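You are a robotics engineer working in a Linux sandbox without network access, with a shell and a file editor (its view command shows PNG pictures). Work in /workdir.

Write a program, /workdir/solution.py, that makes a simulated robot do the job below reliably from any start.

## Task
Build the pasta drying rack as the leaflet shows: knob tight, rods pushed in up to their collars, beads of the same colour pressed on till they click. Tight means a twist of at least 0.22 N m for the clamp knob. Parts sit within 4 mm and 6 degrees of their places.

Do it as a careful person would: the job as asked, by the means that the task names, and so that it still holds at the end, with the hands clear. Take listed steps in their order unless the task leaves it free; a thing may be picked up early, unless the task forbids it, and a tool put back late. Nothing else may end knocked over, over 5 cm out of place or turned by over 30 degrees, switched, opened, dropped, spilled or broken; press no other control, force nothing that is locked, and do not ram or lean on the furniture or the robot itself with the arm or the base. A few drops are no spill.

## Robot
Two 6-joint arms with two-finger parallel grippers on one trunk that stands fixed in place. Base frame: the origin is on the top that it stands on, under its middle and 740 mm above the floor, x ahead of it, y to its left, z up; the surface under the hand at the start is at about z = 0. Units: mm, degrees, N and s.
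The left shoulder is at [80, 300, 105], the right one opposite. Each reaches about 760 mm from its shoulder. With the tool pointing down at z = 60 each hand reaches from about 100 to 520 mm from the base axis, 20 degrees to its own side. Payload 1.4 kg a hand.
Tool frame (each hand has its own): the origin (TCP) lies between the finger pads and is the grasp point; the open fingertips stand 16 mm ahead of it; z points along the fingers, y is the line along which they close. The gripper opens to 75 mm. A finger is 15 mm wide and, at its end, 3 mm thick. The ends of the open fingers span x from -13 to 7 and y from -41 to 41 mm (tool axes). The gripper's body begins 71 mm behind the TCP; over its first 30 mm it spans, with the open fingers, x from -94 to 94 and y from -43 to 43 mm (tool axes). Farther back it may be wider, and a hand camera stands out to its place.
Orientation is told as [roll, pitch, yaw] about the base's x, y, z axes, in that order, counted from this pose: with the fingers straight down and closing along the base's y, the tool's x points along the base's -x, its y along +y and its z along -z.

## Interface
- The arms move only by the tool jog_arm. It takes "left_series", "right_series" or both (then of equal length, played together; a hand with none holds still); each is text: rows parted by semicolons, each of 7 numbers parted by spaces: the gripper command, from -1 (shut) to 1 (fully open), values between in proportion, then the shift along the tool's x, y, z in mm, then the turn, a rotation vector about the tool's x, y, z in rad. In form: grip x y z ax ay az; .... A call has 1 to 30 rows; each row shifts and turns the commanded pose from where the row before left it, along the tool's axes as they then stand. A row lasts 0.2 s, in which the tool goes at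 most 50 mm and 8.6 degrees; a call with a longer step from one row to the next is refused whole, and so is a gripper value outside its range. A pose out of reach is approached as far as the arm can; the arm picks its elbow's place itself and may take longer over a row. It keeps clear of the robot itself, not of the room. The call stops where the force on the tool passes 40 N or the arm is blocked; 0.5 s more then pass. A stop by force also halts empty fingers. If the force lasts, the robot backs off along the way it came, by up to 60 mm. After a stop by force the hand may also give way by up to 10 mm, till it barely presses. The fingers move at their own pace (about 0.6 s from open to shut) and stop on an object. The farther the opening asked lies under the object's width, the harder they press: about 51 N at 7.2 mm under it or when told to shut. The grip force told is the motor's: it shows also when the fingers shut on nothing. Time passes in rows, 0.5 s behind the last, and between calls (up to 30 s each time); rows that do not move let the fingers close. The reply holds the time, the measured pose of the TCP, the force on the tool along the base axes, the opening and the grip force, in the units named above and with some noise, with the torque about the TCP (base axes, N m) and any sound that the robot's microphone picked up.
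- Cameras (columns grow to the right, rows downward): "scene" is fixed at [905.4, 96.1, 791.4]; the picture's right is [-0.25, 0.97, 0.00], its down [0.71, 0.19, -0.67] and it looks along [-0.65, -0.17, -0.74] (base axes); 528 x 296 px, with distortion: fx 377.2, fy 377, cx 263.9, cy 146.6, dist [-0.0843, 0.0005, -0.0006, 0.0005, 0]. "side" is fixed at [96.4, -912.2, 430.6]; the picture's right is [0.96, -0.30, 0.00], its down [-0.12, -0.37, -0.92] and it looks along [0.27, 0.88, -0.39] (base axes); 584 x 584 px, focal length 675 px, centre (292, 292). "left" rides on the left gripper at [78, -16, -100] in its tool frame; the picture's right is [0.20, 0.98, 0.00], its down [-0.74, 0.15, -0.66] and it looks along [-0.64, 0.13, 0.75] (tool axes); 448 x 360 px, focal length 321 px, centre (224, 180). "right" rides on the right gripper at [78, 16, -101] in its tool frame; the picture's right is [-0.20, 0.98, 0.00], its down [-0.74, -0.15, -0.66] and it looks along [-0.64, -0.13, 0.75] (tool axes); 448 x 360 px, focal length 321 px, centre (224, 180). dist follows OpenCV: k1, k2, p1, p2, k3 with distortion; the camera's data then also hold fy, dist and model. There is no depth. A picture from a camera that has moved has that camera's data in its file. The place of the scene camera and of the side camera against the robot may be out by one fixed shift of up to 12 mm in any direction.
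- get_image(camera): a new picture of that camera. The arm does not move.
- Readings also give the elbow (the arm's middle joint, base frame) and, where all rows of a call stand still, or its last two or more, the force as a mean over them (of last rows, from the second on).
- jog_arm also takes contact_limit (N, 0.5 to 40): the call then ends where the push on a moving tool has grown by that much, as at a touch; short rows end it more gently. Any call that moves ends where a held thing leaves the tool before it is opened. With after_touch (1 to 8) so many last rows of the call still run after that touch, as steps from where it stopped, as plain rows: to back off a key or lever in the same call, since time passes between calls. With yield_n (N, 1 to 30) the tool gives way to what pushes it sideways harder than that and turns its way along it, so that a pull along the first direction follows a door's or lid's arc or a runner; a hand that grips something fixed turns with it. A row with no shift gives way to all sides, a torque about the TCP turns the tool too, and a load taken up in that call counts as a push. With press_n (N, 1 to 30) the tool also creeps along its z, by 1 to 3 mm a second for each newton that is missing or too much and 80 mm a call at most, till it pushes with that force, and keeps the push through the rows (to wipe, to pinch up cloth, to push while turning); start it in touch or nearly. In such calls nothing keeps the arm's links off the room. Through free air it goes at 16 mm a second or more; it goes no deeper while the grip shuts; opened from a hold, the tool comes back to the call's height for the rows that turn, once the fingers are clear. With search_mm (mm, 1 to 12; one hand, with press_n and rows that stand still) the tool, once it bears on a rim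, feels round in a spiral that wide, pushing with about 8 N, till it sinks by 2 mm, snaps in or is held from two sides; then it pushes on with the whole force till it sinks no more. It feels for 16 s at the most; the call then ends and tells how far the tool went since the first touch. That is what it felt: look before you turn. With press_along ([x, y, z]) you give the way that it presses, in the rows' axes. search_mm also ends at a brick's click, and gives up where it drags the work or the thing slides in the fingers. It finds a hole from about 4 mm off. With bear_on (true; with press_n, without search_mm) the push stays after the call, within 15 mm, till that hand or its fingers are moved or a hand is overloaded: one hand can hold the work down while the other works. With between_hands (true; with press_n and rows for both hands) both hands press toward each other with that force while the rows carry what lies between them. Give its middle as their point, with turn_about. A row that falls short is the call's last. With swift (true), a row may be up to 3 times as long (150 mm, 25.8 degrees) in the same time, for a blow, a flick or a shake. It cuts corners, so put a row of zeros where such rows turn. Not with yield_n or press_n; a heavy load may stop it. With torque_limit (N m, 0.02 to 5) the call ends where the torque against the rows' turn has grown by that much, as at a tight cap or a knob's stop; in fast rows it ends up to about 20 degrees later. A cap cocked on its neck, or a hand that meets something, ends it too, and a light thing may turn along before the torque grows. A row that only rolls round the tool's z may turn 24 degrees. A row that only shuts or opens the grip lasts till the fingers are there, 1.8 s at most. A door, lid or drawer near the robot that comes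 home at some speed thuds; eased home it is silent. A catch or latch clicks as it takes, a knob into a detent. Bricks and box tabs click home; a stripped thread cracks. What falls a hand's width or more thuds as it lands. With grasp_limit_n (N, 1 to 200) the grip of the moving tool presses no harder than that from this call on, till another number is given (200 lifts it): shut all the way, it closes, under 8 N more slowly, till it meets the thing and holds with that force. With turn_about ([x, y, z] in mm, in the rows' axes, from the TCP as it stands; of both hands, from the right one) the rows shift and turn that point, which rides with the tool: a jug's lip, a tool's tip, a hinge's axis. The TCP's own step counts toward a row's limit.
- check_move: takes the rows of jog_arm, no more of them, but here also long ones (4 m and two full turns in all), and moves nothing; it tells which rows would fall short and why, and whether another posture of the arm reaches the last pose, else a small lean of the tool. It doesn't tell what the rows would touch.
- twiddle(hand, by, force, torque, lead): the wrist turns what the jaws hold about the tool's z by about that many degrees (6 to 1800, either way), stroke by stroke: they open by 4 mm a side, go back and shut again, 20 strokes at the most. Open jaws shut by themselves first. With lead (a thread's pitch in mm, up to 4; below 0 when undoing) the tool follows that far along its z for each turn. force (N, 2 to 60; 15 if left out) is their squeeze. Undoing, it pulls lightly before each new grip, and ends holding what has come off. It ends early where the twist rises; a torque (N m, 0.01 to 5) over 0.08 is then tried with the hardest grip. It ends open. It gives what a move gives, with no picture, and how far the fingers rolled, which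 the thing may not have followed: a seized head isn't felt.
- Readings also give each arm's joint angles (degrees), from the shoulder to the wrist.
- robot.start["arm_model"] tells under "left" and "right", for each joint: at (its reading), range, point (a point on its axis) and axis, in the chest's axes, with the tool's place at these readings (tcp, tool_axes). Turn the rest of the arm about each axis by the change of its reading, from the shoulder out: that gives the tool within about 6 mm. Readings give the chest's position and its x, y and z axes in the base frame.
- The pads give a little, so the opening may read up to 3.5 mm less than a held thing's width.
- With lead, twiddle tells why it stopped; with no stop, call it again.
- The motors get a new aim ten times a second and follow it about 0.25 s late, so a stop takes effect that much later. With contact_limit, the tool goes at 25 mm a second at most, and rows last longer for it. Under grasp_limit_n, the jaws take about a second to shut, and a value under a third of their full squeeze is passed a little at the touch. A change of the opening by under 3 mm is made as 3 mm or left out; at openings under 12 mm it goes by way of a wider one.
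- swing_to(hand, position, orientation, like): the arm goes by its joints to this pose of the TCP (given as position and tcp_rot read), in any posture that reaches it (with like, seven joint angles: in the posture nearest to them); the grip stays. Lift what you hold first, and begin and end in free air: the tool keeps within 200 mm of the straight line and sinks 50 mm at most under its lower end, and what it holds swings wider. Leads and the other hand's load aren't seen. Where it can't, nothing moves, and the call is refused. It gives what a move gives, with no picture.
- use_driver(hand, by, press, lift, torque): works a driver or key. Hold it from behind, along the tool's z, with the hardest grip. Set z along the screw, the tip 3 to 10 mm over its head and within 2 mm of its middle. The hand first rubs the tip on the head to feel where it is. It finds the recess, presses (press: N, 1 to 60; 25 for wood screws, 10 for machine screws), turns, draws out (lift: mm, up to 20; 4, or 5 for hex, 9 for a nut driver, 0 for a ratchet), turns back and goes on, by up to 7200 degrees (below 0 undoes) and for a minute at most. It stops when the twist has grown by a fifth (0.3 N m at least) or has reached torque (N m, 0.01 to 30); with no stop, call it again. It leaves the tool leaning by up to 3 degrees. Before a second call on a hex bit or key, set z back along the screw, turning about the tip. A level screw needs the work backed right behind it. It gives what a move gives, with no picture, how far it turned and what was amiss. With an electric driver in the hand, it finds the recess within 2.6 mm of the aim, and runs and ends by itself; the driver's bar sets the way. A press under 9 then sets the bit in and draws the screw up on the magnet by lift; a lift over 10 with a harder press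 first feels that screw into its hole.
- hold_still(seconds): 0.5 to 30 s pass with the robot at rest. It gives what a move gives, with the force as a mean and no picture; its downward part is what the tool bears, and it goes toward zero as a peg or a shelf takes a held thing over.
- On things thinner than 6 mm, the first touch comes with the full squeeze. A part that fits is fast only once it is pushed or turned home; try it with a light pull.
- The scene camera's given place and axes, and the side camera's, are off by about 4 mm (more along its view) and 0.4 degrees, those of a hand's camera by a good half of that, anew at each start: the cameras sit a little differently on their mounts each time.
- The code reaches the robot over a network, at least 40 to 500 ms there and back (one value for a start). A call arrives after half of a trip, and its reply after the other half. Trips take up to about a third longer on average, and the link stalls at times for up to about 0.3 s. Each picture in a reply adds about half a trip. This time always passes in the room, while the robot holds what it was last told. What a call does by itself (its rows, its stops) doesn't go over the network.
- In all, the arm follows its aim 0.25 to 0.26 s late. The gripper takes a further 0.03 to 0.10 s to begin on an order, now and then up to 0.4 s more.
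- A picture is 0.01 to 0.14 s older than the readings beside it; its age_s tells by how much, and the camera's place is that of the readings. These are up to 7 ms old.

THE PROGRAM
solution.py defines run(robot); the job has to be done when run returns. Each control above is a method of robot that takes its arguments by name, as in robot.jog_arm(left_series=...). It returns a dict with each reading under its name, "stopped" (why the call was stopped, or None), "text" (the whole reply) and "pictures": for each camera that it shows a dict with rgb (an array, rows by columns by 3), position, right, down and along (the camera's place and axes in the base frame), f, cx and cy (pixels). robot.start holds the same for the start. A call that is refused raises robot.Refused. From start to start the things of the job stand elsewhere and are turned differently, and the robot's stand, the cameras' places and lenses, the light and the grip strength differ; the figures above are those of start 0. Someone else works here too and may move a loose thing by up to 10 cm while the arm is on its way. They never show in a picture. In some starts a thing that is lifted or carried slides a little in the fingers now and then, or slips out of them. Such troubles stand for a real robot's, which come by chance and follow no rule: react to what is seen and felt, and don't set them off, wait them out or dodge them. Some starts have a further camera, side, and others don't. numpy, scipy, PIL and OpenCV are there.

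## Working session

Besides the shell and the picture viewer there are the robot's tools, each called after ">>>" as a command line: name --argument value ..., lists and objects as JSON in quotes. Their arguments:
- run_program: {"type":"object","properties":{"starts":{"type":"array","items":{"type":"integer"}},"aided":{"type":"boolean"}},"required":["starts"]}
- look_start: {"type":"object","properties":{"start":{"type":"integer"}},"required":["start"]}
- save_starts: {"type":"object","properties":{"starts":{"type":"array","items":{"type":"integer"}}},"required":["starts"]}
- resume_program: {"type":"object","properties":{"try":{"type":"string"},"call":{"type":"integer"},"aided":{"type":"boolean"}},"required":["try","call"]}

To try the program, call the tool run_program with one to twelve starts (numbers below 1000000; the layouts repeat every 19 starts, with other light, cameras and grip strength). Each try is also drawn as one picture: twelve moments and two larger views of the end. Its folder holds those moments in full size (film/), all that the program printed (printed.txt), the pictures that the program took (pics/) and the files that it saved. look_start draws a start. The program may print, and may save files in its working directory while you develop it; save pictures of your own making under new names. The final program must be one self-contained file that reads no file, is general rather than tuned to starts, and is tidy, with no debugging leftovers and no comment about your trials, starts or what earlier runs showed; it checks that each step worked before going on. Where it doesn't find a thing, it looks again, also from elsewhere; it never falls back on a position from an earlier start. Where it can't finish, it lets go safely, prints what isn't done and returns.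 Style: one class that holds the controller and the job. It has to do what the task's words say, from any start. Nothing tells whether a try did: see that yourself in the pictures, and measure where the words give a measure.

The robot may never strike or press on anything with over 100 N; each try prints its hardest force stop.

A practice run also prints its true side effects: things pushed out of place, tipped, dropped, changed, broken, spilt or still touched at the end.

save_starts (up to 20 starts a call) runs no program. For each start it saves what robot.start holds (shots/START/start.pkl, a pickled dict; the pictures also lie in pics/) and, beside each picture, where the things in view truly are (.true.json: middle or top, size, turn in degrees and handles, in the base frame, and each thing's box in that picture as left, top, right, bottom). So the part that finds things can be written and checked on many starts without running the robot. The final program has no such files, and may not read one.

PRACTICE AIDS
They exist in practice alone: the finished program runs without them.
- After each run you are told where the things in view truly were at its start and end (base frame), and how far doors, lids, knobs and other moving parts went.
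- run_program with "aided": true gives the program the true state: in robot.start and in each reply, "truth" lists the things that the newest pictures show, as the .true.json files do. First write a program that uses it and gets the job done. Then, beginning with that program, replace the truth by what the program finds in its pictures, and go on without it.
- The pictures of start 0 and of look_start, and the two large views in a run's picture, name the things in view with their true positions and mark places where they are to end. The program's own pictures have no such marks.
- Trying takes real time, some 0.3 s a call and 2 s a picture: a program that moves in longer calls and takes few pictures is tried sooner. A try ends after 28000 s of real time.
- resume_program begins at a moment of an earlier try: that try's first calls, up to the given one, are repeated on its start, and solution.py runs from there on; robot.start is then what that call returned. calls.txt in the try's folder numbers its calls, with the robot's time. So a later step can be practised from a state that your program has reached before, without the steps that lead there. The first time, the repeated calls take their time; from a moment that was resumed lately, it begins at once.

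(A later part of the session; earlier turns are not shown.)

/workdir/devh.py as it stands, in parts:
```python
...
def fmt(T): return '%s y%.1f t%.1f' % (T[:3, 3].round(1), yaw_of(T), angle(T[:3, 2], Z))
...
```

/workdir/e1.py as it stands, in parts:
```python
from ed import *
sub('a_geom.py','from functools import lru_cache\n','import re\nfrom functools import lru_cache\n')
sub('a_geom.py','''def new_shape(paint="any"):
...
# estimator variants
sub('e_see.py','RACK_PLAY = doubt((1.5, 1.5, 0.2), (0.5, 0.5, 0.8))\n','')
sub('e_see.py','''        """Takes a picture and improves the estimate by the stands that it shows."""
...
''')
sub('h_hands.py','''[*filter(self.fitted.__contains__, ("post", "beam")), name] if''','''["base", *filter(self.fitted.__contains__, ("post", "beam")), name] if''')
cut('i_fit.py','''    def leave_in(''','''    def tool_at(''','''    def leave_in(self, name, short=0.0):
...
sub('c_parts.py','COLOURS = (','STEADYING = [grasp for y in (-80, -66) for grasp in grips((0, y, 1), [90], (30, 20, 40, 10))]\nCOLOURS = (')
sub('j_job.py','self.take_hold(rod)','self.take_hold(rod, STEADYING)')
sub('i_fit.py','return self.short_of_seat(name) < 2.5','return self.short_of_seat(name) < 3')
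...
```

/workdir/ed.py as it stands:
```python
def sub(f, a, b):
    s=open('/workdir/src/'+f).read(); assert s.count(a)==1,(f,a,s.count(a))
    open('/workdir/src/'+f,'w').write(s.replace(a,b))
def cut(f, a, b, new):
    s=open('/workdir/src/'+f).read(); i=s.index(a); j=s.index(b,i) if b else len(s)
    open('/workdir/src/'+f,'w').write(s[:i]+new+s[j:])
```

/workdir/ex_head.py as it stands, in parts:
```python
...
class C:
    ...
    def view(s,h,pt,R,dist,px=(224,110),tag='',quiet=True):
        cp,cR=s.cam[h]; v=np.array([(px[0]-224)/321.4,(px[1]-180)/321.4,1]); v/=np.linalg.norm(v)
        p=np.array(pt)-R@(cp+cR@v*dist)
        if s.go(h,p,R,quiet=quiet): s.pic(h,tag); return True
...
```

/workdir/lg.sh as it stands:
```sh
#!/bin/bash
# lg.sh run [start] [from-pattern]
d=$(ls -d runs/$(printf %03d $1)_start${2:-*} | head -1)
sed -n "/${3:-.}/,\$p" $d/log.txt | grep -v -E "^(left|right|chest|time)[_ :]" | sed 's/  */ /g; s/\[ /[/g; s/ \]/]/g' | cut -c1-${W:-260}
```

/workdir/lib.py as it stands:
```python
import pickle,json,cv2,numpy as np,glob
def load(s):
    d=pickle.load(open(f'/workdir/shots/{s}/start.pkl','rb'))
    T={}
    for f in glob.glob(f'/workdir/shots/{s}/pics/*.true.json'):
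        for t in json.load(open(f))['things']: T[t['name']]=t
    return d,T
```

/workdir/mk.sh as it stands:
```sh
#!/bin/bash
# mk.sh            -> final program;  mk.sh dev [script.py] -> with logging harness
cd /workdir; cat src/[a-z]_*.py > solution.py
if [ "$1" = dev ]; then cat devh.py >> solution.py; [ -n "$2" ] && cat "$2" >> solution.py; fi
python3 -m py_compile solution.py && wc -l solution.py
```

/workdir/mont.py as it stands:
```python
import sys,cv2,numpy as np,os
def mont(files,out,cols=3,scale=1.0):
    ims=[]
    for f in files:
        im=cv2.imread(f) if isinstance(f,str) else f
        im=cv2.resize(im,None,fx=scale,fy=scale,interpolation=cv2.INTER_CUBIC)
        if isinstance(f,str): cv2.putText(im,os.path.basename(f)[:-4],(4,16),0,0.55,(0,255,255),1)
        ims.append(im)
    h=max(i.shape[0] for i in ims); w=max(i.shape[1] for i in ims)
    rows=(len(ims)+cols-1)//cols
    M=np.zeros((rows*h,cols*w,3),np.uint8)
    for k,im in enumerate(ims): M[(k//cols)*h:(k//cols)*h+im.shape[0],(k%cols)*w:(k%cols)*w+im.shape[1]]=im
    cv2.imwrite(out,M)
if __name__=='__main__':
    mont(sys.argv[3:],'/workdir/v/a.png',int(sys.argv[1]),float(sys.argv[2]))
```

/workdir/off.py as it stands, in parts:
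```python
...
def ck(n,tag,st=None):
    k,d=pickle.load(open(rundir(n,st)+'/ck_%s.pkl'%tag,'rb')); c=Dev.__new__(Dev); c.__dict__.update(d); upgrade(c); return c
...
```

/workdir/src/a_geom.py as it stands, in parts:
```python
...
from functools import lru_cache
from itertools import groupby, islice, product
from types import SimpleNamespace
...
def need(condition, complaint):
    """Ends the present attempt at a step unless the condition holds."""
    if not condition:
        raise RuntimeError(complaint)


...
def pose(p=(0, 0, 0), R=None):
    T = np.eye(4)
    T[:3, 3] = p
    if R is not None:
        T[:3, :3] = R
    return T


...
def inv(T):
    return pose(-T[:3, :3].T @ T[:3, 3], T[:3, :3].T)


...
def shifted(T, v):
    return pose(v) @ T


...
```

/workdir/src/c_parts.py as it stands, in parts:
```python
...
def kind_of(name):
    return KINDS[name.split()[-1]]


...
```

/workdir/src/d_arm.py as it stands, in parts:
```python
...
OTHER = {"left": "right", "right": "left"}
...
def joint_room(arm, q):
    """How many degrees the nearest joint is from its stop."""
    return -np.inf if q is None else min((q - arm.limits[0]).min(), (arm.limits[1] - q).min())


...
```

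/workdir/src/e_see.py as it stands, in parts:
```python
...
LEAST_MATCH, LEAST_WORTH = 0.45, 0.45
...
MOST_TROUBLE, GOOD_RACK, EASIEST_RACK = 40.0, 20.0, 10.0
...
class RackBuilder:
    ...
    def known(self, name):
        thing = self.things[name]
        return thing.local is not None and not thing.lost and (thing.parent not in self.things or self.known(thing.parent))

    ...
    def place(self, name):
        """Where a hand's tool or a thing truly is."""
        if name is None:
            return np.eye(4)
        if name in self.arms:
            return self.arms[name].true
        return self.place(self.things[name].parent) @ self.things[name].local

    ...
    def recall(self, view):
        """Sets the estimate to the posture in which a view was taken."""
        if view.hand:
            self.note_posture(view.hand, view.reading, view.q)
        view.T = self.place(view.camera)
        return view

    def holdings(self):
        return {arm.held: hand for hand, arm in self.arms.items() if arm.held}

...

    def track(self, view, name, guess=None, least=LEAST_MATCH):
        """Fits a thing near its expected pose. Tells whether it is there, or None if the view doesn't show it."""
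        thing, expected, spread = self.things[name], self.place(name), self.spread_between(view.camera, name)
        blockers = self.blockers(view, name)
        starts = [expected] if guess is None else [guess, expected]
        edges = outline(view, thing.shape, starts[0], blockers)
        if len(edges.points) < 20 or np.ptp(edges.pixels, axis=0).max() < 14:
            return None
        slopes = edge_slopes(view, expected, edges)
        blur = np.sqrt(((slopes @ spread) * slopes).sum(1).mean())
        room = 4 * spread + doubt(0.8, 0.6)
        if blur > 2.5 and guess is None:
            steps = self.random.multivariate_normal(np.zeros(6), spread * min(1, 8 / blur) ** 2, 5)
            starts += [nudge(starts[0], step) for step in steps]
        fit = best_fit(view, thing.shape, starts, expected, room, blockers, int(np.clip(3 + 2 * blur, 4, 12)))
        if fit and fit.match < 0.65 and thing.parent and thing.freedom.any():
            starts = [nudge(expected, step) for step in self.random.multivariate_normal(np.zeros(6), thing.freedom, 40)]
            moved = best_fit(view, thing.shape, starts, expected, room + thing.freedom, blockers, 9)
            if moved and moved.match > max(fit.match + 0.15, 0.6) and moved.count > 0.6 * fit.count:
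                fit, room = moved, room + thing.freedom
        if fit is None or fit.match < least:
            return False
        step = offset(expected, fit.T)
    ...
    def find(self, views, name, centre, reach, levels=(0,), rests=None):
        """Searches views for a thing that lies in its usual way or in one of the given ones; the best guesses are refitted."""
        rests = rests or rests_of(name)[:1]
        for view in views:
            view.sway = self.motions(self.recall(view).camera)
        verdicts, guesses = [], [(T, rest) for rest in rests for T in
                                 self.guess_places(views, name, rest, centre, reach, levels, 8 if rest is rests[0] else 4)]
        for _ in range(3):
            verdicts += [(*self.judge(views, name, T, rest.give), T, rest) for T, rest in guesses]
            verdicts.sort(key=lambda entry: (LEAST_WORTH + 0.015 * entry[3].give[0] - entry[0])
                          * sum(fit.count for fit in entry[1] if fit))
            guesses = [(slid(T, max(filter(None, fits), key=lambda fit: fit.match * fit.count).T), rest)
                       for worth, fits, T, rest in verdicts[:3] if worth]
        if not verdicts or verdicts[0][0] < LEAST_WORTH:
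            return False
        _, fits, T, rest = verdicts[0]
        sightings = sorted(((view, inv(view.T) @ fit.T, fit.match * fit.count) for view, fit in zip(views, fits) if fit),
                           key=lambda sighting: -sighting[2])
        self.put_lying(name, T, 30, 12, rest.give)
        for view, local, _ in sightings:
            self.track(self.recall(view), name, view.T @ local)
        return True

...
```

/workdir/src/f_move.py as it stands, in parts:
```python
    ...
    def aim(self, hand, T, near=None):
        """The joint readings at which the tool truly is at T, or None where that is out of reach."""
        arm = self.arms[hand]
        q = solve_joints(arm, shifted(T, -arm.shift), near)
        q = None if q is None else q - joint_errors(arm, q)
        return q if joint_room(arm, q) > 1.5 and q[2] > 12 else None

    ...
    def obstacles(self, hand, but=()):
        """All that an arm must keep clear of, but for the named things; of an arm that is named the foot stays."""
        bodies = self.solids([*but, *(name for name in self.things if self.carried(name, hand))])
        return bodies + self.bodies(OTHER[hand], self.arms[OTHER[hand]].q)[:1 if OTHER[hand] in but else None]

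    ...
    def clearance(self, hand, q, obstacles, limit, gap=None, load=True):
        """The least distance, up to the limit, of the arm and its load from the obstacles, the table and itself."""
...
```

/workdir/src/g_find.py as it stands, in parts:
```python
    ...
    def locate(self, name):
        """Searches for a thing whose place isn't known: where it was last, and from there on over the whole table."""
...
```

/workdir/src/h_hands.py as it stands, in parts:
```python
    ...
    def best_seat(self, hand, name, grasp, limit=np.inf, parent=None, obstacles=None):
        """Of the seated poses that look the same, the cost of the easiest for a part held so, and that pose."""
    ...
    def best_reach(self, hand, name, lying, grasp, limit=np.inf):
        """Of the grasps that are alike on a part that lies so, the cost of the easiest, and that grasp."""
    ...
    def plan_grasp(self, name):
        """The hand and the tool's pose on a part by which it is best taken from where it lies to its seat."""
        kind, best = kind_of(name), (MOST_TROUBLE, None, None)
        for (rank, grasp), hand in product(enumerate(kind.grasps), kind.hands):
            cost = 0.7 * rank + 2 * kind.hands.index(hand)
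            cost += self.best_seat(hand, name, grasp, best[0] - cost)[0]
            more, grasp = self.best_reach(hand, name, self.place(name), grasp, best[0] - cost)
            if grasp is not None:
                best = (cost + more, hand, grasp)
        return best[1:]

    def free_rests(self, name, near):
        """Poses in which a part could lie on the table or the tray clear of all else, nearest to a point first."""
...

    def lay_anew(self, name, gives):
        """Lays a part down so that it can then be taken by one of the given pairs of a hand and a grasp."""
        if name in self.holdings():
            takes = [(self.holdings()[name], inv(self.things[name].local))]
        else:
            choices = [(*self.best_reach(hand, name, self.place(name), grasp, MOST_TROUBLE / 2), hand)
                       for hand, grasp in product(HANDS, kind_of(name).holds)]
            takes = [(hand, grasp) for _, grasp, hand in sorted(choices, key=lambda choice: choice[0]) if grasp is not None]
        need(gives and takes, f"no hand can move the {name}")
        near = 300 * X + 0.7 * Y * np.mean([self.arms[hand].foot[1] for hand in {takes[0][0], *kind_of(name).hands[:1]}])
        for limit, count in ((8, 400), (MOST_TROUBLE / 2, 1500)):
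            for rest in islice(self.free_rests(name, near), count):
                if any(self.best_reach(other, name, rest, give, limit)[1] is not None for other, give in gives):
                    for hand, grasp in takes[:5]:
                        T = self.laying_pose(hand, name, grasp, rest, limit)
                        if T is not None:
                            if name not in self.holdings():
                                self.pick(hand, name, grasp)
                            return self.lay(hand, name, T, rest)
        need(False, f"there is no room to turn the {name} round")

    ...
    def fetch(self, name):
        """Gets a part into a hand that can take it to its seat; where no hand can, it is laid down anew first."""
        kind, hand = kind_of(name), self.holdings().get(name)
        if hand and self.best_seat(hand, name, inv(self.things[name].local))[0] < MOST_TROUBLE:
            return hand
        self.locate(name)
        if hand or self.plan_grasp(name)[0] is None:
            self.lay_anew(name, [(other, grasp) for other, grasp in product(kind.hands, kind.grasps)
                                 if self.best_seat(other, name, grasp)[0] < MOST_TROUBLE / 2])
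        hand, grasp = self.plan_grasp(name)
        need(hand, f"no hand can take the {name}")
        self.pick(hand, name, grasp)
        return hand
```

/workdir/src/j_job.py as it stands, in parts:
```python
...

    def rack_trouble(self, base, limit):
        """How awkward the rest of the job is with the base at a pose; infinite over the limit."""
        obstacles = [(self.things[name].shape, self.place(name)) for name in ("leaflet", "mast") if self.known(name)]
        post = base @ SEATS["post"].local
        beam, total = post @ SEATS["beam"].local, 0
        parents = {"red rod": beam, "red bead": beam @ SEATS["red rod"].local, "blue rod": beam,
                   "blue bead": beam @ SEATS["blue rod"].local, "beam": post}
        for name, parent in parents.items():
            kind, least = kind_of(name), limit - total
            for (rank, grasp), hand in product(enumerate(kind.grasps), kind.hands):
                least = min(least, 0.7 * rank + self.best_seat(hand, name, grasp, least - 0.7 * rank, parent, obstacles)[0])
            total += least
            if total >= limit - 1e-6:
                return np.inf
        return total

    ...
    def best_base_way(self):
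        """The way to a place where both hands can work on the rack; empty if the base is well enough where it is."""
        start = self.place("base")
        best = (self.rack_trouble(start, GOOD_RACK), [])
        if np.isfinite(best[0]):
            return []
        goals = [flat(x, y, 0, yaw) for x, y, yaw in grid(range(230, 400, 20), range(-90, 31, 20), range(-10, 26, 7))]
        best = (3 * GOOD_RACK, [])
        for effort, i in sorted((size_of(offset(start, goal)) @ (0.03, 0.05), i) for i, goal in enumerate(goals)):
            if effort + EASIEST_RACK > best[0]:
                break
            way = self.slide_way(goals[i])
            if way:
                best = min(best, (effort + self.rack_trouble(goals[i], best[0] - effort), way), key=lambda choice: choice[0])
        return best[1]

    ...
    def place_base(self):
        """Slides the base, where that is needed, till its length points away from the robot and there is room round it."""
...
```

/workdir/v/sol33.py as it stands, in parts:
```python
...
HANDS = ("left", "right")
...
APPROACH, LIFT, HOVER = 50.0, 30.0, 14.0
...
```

View /workdir/v/a.png

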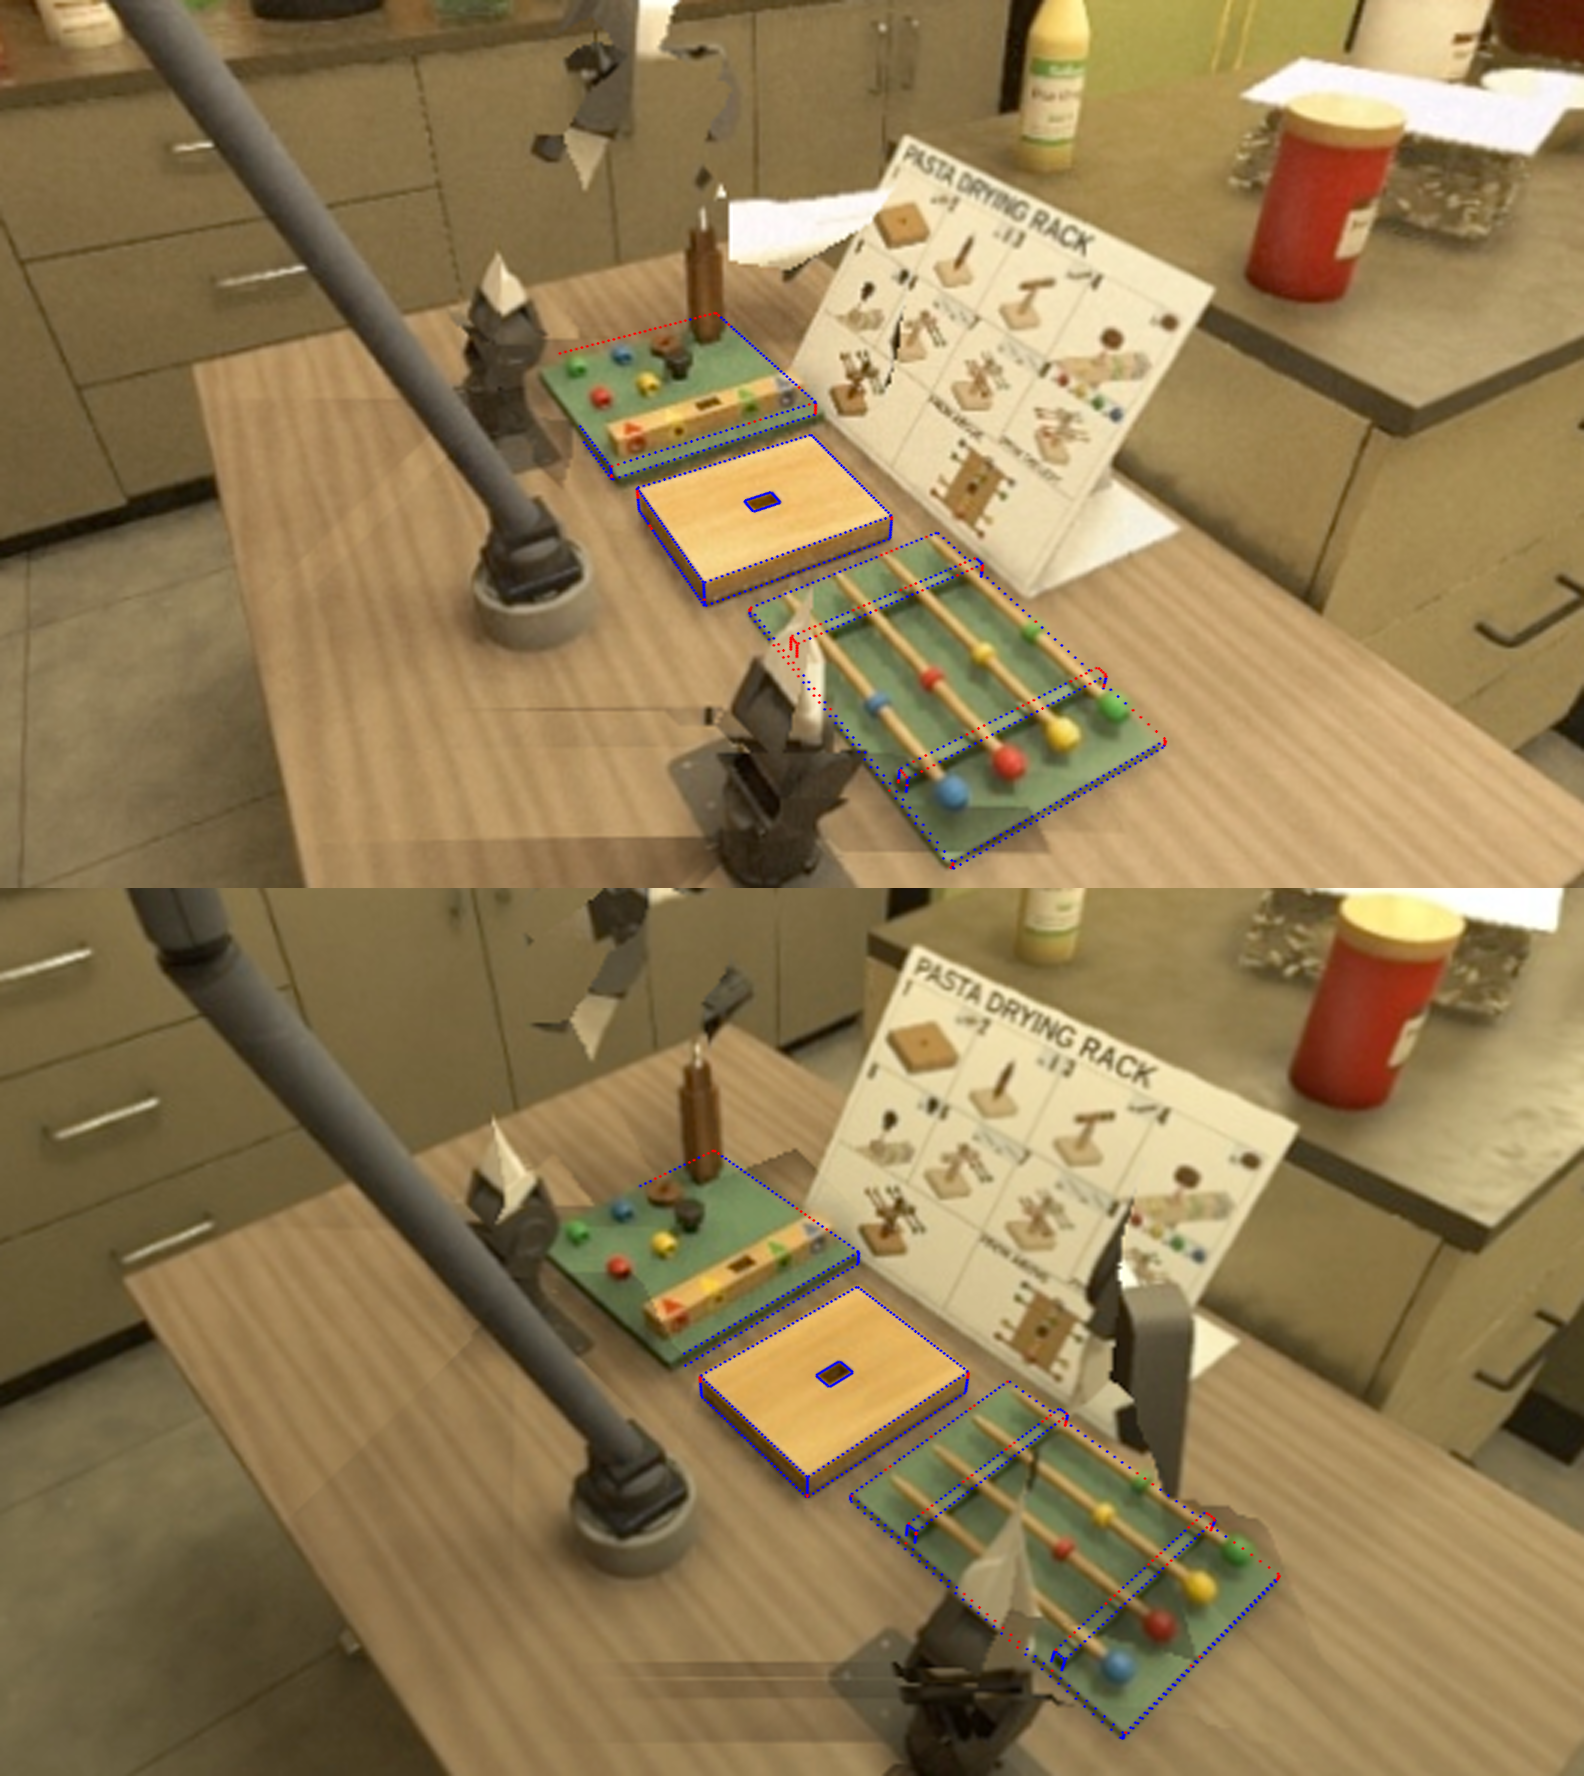

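```bash
cd /workdir && python3 - <<'E'
from ed import *
sub('e_see.py','def track(self, view, name, guess=None, least=LEAST_MATCH):','def track(self, view, name, guess=None, least=LEAST_MATCH, reach=12):')
sub('e_see.py','int(np.clip(3 + 2 * blur, 4, 12))','int(np.clip(3 + 2 * blur, 4, reach))')
sub('e_see.py','self.track(self.recall(view), name, view.T @ local)','self.track(self.recall(view), name, view.T @ local, reach=4)')
E
cat > sbf.py <<'E'
import sys,re
for l in sys.stdin:
    p=l.split(' | '); o=[p[0]]
    for q in p[1:]:
        m=re.search(r'\[(.*)\] (.*)',q)
        if not m or max(abs(int(x)) for x in m[1].split())>4 or (abs(float(m[2]))>4 and 'rod' not in q and 'bead' not in q): o.append(q.strip())
    print(' | '.join(o))
E
(P=0 N=2 python3 sbench.py run > /tmp/a0 & P=1 N=2 python3 sbench.py run > /tmp/a1; wait); cat /tmp/a0 /tmp/a1 | sed 's/  */ /g; s/\[ /[/g' | python3 sbf.py
```

```text
030_start5 30s base [0 0 0] 0
031_start29 33s base [0 0 0] -1
031_start47 32s base [-1 1 0] -0 | knob MISSING
033_start28 32s base [-1 0 0] -0 | knob MISSING
033_start41 32s base [0 1 0] -1
035_start25 31s base [3 -1 0] 0 | leaflet [6 -3 0] 0
035_start30 32s base [-1 -2 0] 0
035_start39 30s base [3 1 0] 0 | holder [5 0 0] -0 | leaflet [6 1 0] -0
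035_start60 32s base [0 1 0] -1
031_start20 33s base [1 1 0] -0
031_start38 33s base [0 -1 0] -0
033_start24 30s base [0 1 0] 0
033_start33 31s base [-2 2 0] 0 | disc [-16 3 0] -0
035_start21 31s base [0 -1 0] 1
035_start26 31s base [0 -1 0] -0
035_start35 31s base [-2 1 0] -0
035_start57 31s base [-1 -1 0] -0 | leaflet [2 -5 0] 0
```

```bash
cd /workdir && W=200 ./lg.sh 35 35 "STEP fit_post" | grep -E "===|FAIL|TRUTH .|LA[YI]|find|thud" | head -70
```

```text
=== STEP fit_post t61 cpu33 23:45:22
 find post False 32.6s [(0.26, [311, 244, 29], -24, 90), (0.23, [305, 244, 33], -114, 90), (0.2, [299, 244, 33], -102, 90), (0.2, [293, 226, 29], 102, 90)]
 find post False 31.2s [(0.21, [306, 240, 29], -24, 90), (0.2, [312, 240, 29], -36, 90), (0.2, [306, 240, 33], -126, 90), (0.17, [312, 240, 29], -30, 90)]
 find post False 31.7s [(0.29, [476, 259, 29], -78, 90), (0.27, [476, 253, 33], -168, 90), (0.26, [288, 228, 29], 96, 90), (0.25, [276, 234, 33], 0, 90)]
 find post False 21.2s [(0.34, [222, -78, 43], 6, 90), (0.23, [108, 0, 17], 0, 90), (0.18, [114, 0, 13], 90, 90), (0.16, [282, 6, 47], -66, 90)]
 find post False 15.7s [(0.16, [300, 240, 33], -96, 90), (0.15, [288, 234, 33], -12, 90), (0.14, [464, 197, 33], 168, 90), (0.13, [294, 234, 29], 72, 90)]
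 find post False 20.8s [(0.26, [277, 229, 33], -6, 90), (0.21, [456, 210, 33], 174, 90), (0.19, [366, 228, 13], 84, 90), (0.19, [355, 215, 13], 96, 90)]
 find post False 17.7s [(0.29, [102, 54, 33], 18, 90), (0.26, [114, -6, 47], -12, 90), (0.26, [90, 30, 0], -90, 0), (0.21, [216, -78, 43], 24, 90)]
 find post False 12.7s [(0.24, [156, 210, 29], 96, 90), (0.23, [156, 240, 29], 84, 90), (0.22, [156, 192, 29], 102, 90), (0.2, [335, 221, 29], -96, 90)]
 find post False 19.1s [(0.29, [450, 144, 13], 78, 90), (0.27, [438, 144, 13], 78, 90), (0.26, [315, 199, 33], -24, 90), (0.25, [608, 101, 17], 168, 90)]
 find post False 17.1s [(0.1, [540, 150, 13], -96, 90), (0.09, [486, 420, 13], 42, 90), (0.09, [384, 216, 4], 60, 0), (0.08, [396, 162, 13], 84, 90)]
 find post False 22.0s [(0.23, [330, -150, 21], 12, 90), (0.23, [324, -156, 25], -96, 90), (0.23, [305, -335, 25], 84, 90), (0.15, [384, -84, 17], 54, 90)]
 find post False 6.4s [(0.2, [336, 588, 13], 96, 90), (0.14, [330, 588, 17], -12, 90), (0.1, [271, 761, 13], -6, 90), (0.09, [271, 755, 17], -96, 90)]
 find post False 18.4s [(0.32, [216, -264, 25], -66, 90), (0.16, [209, -52, 47], -78, 90), (0.15, [246, -228, 47], 102, 90), (0.15, [246, -228, 43], -168, 90)]
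 find post False 6.2s [(0.06, [498, 126, 17], -90, 90), (0.0, [738, 0, 0], 150, 0), (0.0, [738, 0, 0], 60, 0), (0.0, [714, 6, 0], 60, 0)]
 find post False 5.7s [(0.26, [66, 594, 17], -96, 90), (0.25, [96, 504, 17], 96, 90), (0.25, [48, 444, 13], 174, 90), (0.23, [270, 516, 0], 60, 0)]
 find post False 18.4s [(0.21, [426, -150, 0], 30, 0), (0.13, [450, -198, 0], -90, 0), (0.12, [588, -198, 13], -90, 90), (0.12, [408, -96, 17], 66, 90)]
 find post False 7.5s [(0.18, [564, 588, 13], 138, 90), (0.18, [540, 600, 13], 102, 90), (0.18, [438, 600, 17], 78, 90), (0.17, [469, 770, 13], -12, 90)]
 find post False 6.4s [(0.04, [492, 6, 0], 0, 0), (0.03, [492, 6, 0], -90, 0), (0.0, [696, 72, 0], 30, 0), (0.0, [690, 78, 0], 90, 0)]
 find post False 6.3s [(0.17, [648, 426, 13], -6, 90), (0.15, [732, 156, 13], -132, 90), (0.13, [618, 258, 13], 48, 90), (0.1, [750, 432, 17], 12, 90)]
 find post False 7.3s [(0.0, [912, -246, 13], -90, 90), (0.0, [888, -246, 17], 180, 90), (0.0, [801, -23, 13], -66, 90), (0.0, [732, -246, 13], 90, 90)]
 find post False 7.5s [(0.38, [744, 588, 0], -60, 0), (0.31, [720, 582, 17], 30, 90), (0.27, [738, 582, 0], 90, 0), (0.27, [738, 582, 0], -90, 0)]
 find post False 21.1s [(0.23, [360, -348, 25], -132, 90), (0.22, [234, -258, 21], -6, 90), (0.22, [228, -270, 8], 0, 0), (0.18, [222, -276, 8], -90, 0)]
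 find post False 17.7s [(0.28, [234, -264, 21], 0, 90), (0.27, [222, -408, 25], 84, 90), (0.23, [234, -414, 21], 180, 90), (0.22, [265, -482, 25], 102, 90)]
 find post False 16.9s [(0.22, [390, -252, 0], 30, 0), (0.22, [390, -252, 0], 30, 0), (0.22, [390, -252, 0], -60, 0), (0.21, [360, -396, 25], 84, 90)]
 find post False 6.7s [(0.0, [900, -198, 17], 180, 90), (0.0, [816, -216, 13], -90, 90), (0.0, [738, -210, 0], -60, 0), (0.0, [732, -204, 0], 90, 0)]
 find post False 11.1s [(0.22, [360, -426, 25], 180, 90), (0.22, [204, -426, 25], 0, 90), (0.19, [204, -426, 25], 6, 90), (0.16, [210, -420, 25], -12, 90)]
 find post False 11.7s [(0.3, [282, -444, 25], 84, 90), (0.26, [264, -468, 25], 84, 90), (0.24, [234, -300, 21], 0, 90), (0.23, [282, -558, 0], -60, 0)]
 find post False 12.3s [(0.14, [546, -366, 17], -24, 90), (0.12, [426, -546, 17], 114, 90), (0.11, [378, -450, 0], 60, 0), (0.1, [378, -450, 0], 150, 0)]
 find post False 5.4s [(0.31, [648, -390, 13], 78, 90), (0.3, [654, -402, 13], 84, 90), (0.23, [666, -396, 0], -90, 0), (0.2, [795, -452, 13], -108, 90)]
!!! FAIL the post is nowhere to be seen
=== RECOVER
 TRUTH beam [207 58 29] y-73 t0 e[3 18 0] | disc [322 200 22] y-101 t0 e[-16 29 0] | knob [345 -161 15] y70 t67 e[8 284 16] | red bead [200 147 26] y149 t90 e[-8 17 0] | yellow bead [253 137 26] y149 
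 find post True 16.4s [(0.67, [378, 189, 29], -12, 90), (0.38, [372, 189, 29], -6, 90), (0.32, [360, 189, 33], -90, 90), (0.31, [391, 204, 33], -114, 90)]
 find post True 2.5s [(0.72, [377, 191, 29], -12, 90), (0.59, [371, 191, 29], -12, 90), (0.52, [389, 191, 29], -18, 90), (0.45, [383, 191, 33], -108, 90)]
=== END fit_post True
 TRUTH post [222 -88 99] y-86 t0 e[-1 0 -1] | beam [205 57 29] y-72 t0 e[5 18 0] | disc [322 200 22] y-101 t0 e[-16 28 0] | knob [345 -161 15] y70 t67 e[8 283 16] | red bead [200 147 26] y149 t90 e[-8
=== CHECKPOINT fit_beam 153
=== STEP fit_beam t712 cpu447 23:58:48
 LAY ANEW beam
!!! FAIL the beam is not where it was
=== RECOVER
 TRUTH base [268 -84 15] y-92 t0 e[0 1 1] | post [268 -84 99] y-92 t0 e[0 1 -1] | beam [208 59 29] y-71 t0 e[2 17 0] | disc [322 204 22] y-100 t0 e[-16 25 0] | knob [377 -167 15] y62 t67 e[-24 290 16]
 find beam True 15.0s [(0.78, [210, 64, 34], 24, 0), (0.78, [210, 64, 34], 18, 0), (0.78, [210, 64, 34], 18, 0), (0.78, [204, 64, 34], 24, 0)]
 find beam True 2.2s [(0.81, [209, 61, 34], 18, 0), (0.81, [209, 61, 34], 18, 0), (0.81, [203, 67, 34], 24, 0), (0.81, [203, 67, 34], 24, 0)]
 LAY ANEW beam
 LAID beam [385.2 298.6 12.7] y-15.0 t0.1 cpu 2
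!!! FAIL no hand can take the beam
=== RECOVER
 TRUTH beam [384 297 13] y-105 t0 e[1 2 0] | disc [322 204 22] y-100 t0 e[-16 25 0] | knob [377 -167 15] y62 t67 e[-24 291 16] | red bead [202 149 26] y150 t90 e[-10 16 0] | yellow bead [255 139 26] y
 LAY ANEW beam
!!! FAIL there is no room to turn the beam round
=== RECOVER
 TRUTH disc [322 204 22] y-100 t0 e[-16 25 0] | knob [377 -167 15] y62 t67 e[-24 291 16] | red bead [202 149 26] y150 t90 e[-10 16 0] | yellow bead [255 139 26] y150 t90 e[-8 21 0] | green bead [215 2
 LAY ANEW beam
!!! FAIL there is no room to turn the beam round
=== RECOVER
 TRUTH disc [322 204 22] y-100 t0 e[-16 25 0] | knob [377 -167 15] y62 t67 e[-24 291 16] | red bead [202 149 26] y150 t90 e[-10 16 0] | yellow bead [255 139 26] y150 t90 e[-8 21 0] | green bead [215 2
 LAY ANEW beam
!!! FAIL there is no room to turn the beam round
=== RECOVER
 TRUTH disc [322 204 22] y-100 t0 e[-16 25 0] | knob [377 -167 15] y62 t67 e[-24 291 16] | red bead [202 149 26] y150 t90 e[-10 16 0] | yellow bead [255 139 26] y150 t90 e[-8 21 0] | green bead [215 2
 LAY ANEW beam
!!! FAIL there is no room to turn the beam round
=== RECOVER
 TRUTH disc [322 204 22] y-100 t0 e[-16 25 0] | knob [377 -167 15] y62 t67 e[-24 291 16] | red bead [202 149 26] y150 t90 e[-10 16 0] | yellow bead [255 139 26] y150 t90 e[-8 21 0] | green bead [215 2
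 LAY ANEW beam
!!! FAIL there is no room to turn the beam round
=== RECOVER
 TRUTH disc [322 204 22] y-100 t0 e[-16 25 0] | knob [377 -167 15] y62 t67 e[-24 291 16] | red bead [202 149 26] y150 t90 e[-10 16 0] | yellow bead [255 139 26] y150 t90 e[-8 21 0] | green bead [215 2
```

```bash
cd /workdir && cat > t44.py <<'E'
from off import *
import off
c=ck(35,'give_up',35); c.robot=SimpleNamespace(n=0,t=0)
for n in ('base','tray','holder','leaflet','beam','post','disc','knob'): print(n,c.known(n),fmt(c.place(n)))
k=kind_of('beam')
for h in HANDS:
    print(h,'seat',[round(c.best_seat(h,'beam',g)[0],1) for g in k.grasps],'reach',[round(c.best_reach(h,'beam',c.place('beam'),g)[0],1) for g in k.holds])
    for g in k.grasps[:2]:
        T=c.place('beam')@g
        for U in [T, T @ pose(-APPROACH / 2 * Z), T @ pose(-APPROACH * Z), shifted(T, LIFT * Z)]:
            q=c.aim(h,U); print('   ',q if q is None else (q.round(),round(joint_room(c.arms[h],q),1),round(c.clearance(h,q,c.obstacles(h,['beam',OTHER[h]]),8,56,False),1)))
gives=[(o,g) for o,g in product(k.hands,k.grasps) if c.best_seat(o,'beam',g)[0]<20]
t=time.process_time()
R=list(islice(c.free_rests('beam',np.array([300,210,0])),1500)); print(len(R),time.process_time()-t)
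for r in R:
    v=min(c.best_reach(o,'beam',r,g,20)[0] for o,g in gives)
    if v<20: print(fmt(r),round(v,1))
print(time.process_time()-t)
E
python3 t44.py | head -90
```

```text
base True [268.4 -83.   -0. ] y-2.1 t0.0
tray True [276.  148.   -0.5] y-4.8 t0.2
holder True [ 286.4 -341.7   -0.1] y-2.1 t0.1
leaflet True [421.9 -91.4   0. ] y0.0 t0.0
beam True [385.2 298.6  12.7] y-15.0 t0.1
post True [268.4 -83.    8. ] y-2.3 t0.0
disc True [306.  229.2  16. ] y0.0 t0.0
knob True [352.8 123.7  15.9] y-0.0 t0.0
left seat [inf, inf, inf, inf] reach [np.float64(4.1), np.float64(6.2), inf, inf, np.float64(5.9), np.float64(5.0), np.float64(4.2), np.float64(6.4)]
    (array([ -2.,   0., 132.,  19.,  81., -13.]), np.float64(43.4), np.float64(2.8))
    (array([ -3.,  -4., 131.,  25.,  80., -14.]), np.float64(44.0), 8.0)
    (array([ -4.,  -9., 130.,  30.,  80., -15.]), np.float64(45.2), 8.0)
    (array([ -2.,  -2., 127.,  26.,  81., -13.]), np.float64(48.0), 8.0)
    (array([ -3.,  -3., 138.,  11.,  79., -13.]), np.float64(37.2), np.float64(3.2))
    (array([ -4.,  -9., 138.,  16.,  78., -14.]), np.float64(37.3), 8.0)
    (array([ -6., -14., 137.,  23.,  77., -15.]), np.float64(38.1), 8.0)
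    (array([ -3.,  -7., 133.,  18.,  79., -13.]), np.float64(41.8), 8.0)
right seat [np.float64(4.5), np.float64(1.6), np.float64(1.6), inf] reach [inf, inf, inf, inf, inf, inf, inf, inf]
    None
    None
    None
    None
    None
    None
    None
    None
432 3.115168291
[ 525. -365.   13.] y0.0 t0.0 3.3
[ 525. -365.   13.] y15.0 t0.0 3.8
[ 525. -400.   13.] y0.0 t0.0 3.4
[ 525. -400.   13.] y15.0 t0.0 4.0
[ 525. -400.   13.] y30.0 t0.0 4.5
[ 525. -400.   13.] y-30.0 t0.0 3.8
[ 525. -400.   13.] y-15.0 t0.0 3.1
12.262431894
```

```bash
cd /workdir && python3 - <<'E'
from ed import *
sub('j_job.py','''    def rack_trouble(self, base, limit):
        """How awkward the rest of the job is with the base at a pose; infinite over the limit."""''','''    def rack_trouble(self, base, hands, limit):
        """How awkward the rest of the job is with the base at a pose, if one of the hands fits the beam; infinite over the limit."""''')
sub('j_job.py','product(enumerate(kind.grasps), kind.hands):\n                least','product(enumerate(kind.grasps), hands if name == "beam" else kind.hands):\n                least')
sub('j_job.py','''        start = self.place("base")
        best = (self.rack_trouble(start, GOOD_RACK), [])
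        if np.isfinite(best[0]):
            return []
''','''        start, hands = self.place("base"), {hand for hand, _ in self.takes_of("beam")} or HANDS
        if np.isfinite(self.rack_trouble(start, hands, GOOD_RACK)):
            return []
''')
sub('j_job.py','self.rack_trouble(goals[i], best[0] - effort), way), key=lambda choice: choice[0])','self.rack_trouble(goals[i], hands, best[0] - effort), way),\n                           key=lambda choice: choice[0])')
sub('j_job.py','''not in self.holdings():
            self.place_base()''','''not in self.holdings():
            self.locate("beam")
            self.place_base()''')
cut('h_hands.py','    def lay_anew','''        need(gives and takes''','''    def takes_of(self, name):
        """The pairs of a hand and a grasp by which a part is held or can be taken where it lies, easiest first."""
        if name in self.holdings():
            return [(self.holdings()[name], inv(self.things[name].local))]
        choices = [(*self.best_reach(hand, name, self.place(name), grasp, MOST_TROUBLE / 2), hand)
                   for hand, grasp in product(HANDS, kind_of(name).holds)]
        return [(hand, grasp) for _, grasp, hand in sorted(choices, key=lambda choice: choice[0]) if grasp is not None]

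    def lay_anew(self, name, gives):
        """Lays a part down so that it can then be taken by one of the given pairs of a hand and a grasp."""
        takes = self.takes_of(name)
''')
sub('h_hands.py','''            self.lay_anew(name, [(other, grasp) for other, grasp in product(kind.hands, kind.grasps)
                                 if self.best_seat(other, name, grasp)[0] < MOST_TROUBLE / 2])
''','''            gives = list(product(kind.hands, kind.grasps))
            costs = np.array([self.best_seat(other, name, grasp)[0] for other, grasp in gives])
            self.lay_anew(name, list(compress(gives, costs < np.clip(costs.min() + 3, 9, MOST_TROUBLE / 2))))
''')
sub('a_geom.py','from itertools import groupby','from itertools import compress, groupby')
E
cat t34.py; cat src/d_arm.py | sed -n '/def strain/,/^$/p'
```

```text
from mock import *
import off
for st in map(int,sys.argv[1:]):
    c=from_truth(st); t=time.process_time(); g=Dev.attempt.__globals__; g['LOG']=open('v/mock%d.txt'%st,'w')
    print('---',st,fmt(c.place('base')))
    try: c.build()
    except Exception: print(traceback.format_exc()[-600:])
    print(st,'calls',c.robot.n,'t %.0f'%c.robot.t,'cpu %.0f'%(time.process_time()-t),fmt(c.place('base')),len(c.fitted))
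def strain(arm, T):
    """A quick rating of a tool pose: low with level jaws and fingers that point down and away from the arm's foot."""
    if T[2, 2] > 0.3 or abs(T[2, 1]) > 0.8:
        return np.inf
    return 12 * abs(T[2, 1]) + abs(wrap(heading_of(T) - bearing(arm, T[:3, 3]))) / 30
```

```bash
cd /workdir && (python3 t34.py 0 1 2 3 4 5 6 7 8 9 > /tmp/a0 2>&1 & python3 t34.py 10 11 12 13 14 15 16 17 18 > /tmp/a1 2>&1; wait); cat /tmp/a0 /tmp/a1 | cut -c1-170; grep -c "LAY ANEW" v/mock*.txt | grep -v ":0"
```

```text
--- 0 [394. -35.   0.] y91.0 t0.0
0 calls 402 t 757 cpu 51 [369.8 -70.1   0. ] y3.8 t0.0 12
--- 1 [310. -75.   0.] y-15.0 t0.0
1 calls 387 t 698 cpu 27 [310.5 -74.9   0. ] y-15.1 t0.0 12
--- 2 [220. -96.   0.] y-1.0 t0.0
2 calls 397 t 733 cpu 55 [292.  -50.6  -0. ] y-3.2 t0.0 12
--- 3 [222.   3.   0.] y-1.0 t0.0
Trouble: no hand can move the green bead
Trouble: no hand can move the green bead
Trouble: no hand can move the red bead
Trouble: no hand can move the red bead
3 calls 413 t 752 cpu 66 [249.8  11.2   0. ] y3.6 t0.0 12
--- 4 [232. -33.   0.] y4.0 t0.0
4 calls 376 t 695 cpu 31 [233.  -33.1  -0. ] y4.0 t0.0 12
--- 5 [312. -37.   0.] y7.0 t0.0
5 calls 375 t 685 cpu 27 [313.3 -36.7   0. ] y6.8 t0.0 12
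--- 6 [387.  -1.   0.] y-3.0 t0.0
6 calls 386 t 665 cpu 24 [387.9  -0.9   0. ] y-3.3 t0.0 12
--- 7 [365.  19.   0.] y-6.0 t0.0
7 calls 382 t 684 cpu 26 [366.2  18.8   0. ] y-6.3 t0.0 12
--- 8 [304. -96.   0.] y2.0 t0.0
8 calls 391 t 728 cpu 31 [304.1 -95.9  -0. ] y1.8 t0.0 12
--- 9 [246. -32.   0.] y-173.0 t0.0
9 calls 412 t 769 cpu 40 [272.8 -10.8   0. ] y-3.8 t0.0 12
--- 10 [278.  11.   0.] y9.0 t0.0
10 calls 379 t 690 cpu 31 [278.9  11.1   0. ] y9.0 t0.0 12
--- 11 [370. -91.   0.] y5.0 t0.0
11 calls 375 t 691 cpu 29 [371.1 -90.9   0. ] y5.1 t0.0 12
--- 12 [348. -32.   0.] y4.0 t0.0
12 calls 388 t 695 cpu 26 [349.  -31.8   0. ] y4.0 t0.0 12
--- 13 [305. -79.   0.] y0.0 t0.0
13 calls 378 t 691 cpu 28 [305.2 -79.    0. ] y-0.2 t0.0 12
--- 14 [ 371. -100.    0.] y-6.0 t0.0
Trouble: there is no way to lay the green rod down
14 calls 429 t 778 cpu 169 [ 370.5 -100.     0. ] y-6.1 t0.0 12
--- 15 [273. -34.   0.] y-166.0 t0.0
15 calls 374 t 695 cpu 29 [273.8 -33.8   0. ] y13.7 t0.0 12
--- 16 [222. -88.   0.] y4.0 t0.0
16 calls 380 t 698 cpu 42 [293.  -71.1  -0. ] y-10.5 t0.0 12
--- 17 [284.  12.   0.] y3.0 t0.0
17 calls 373 t 678 cpu 25 [285.2  12.1   0. ] y2.9 t0.0 12
--- 18 [284. -92.   0.] y166.0 t0.0
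18 calls 394 t 709 cpu 39 [292.4 -70.   -0. ] y-9.7 t0.0 12
v/mock14.txt:5
v/mock2.txt:1
v/mock3.txt:6
v/mock8.txt:1
v/mock9.txt:2
```

```bash
cd /workdir && ./mk.sh dev && rm -rf src_bak36 && cp -r src src_bak36
```

```text
2348 solution.py
```

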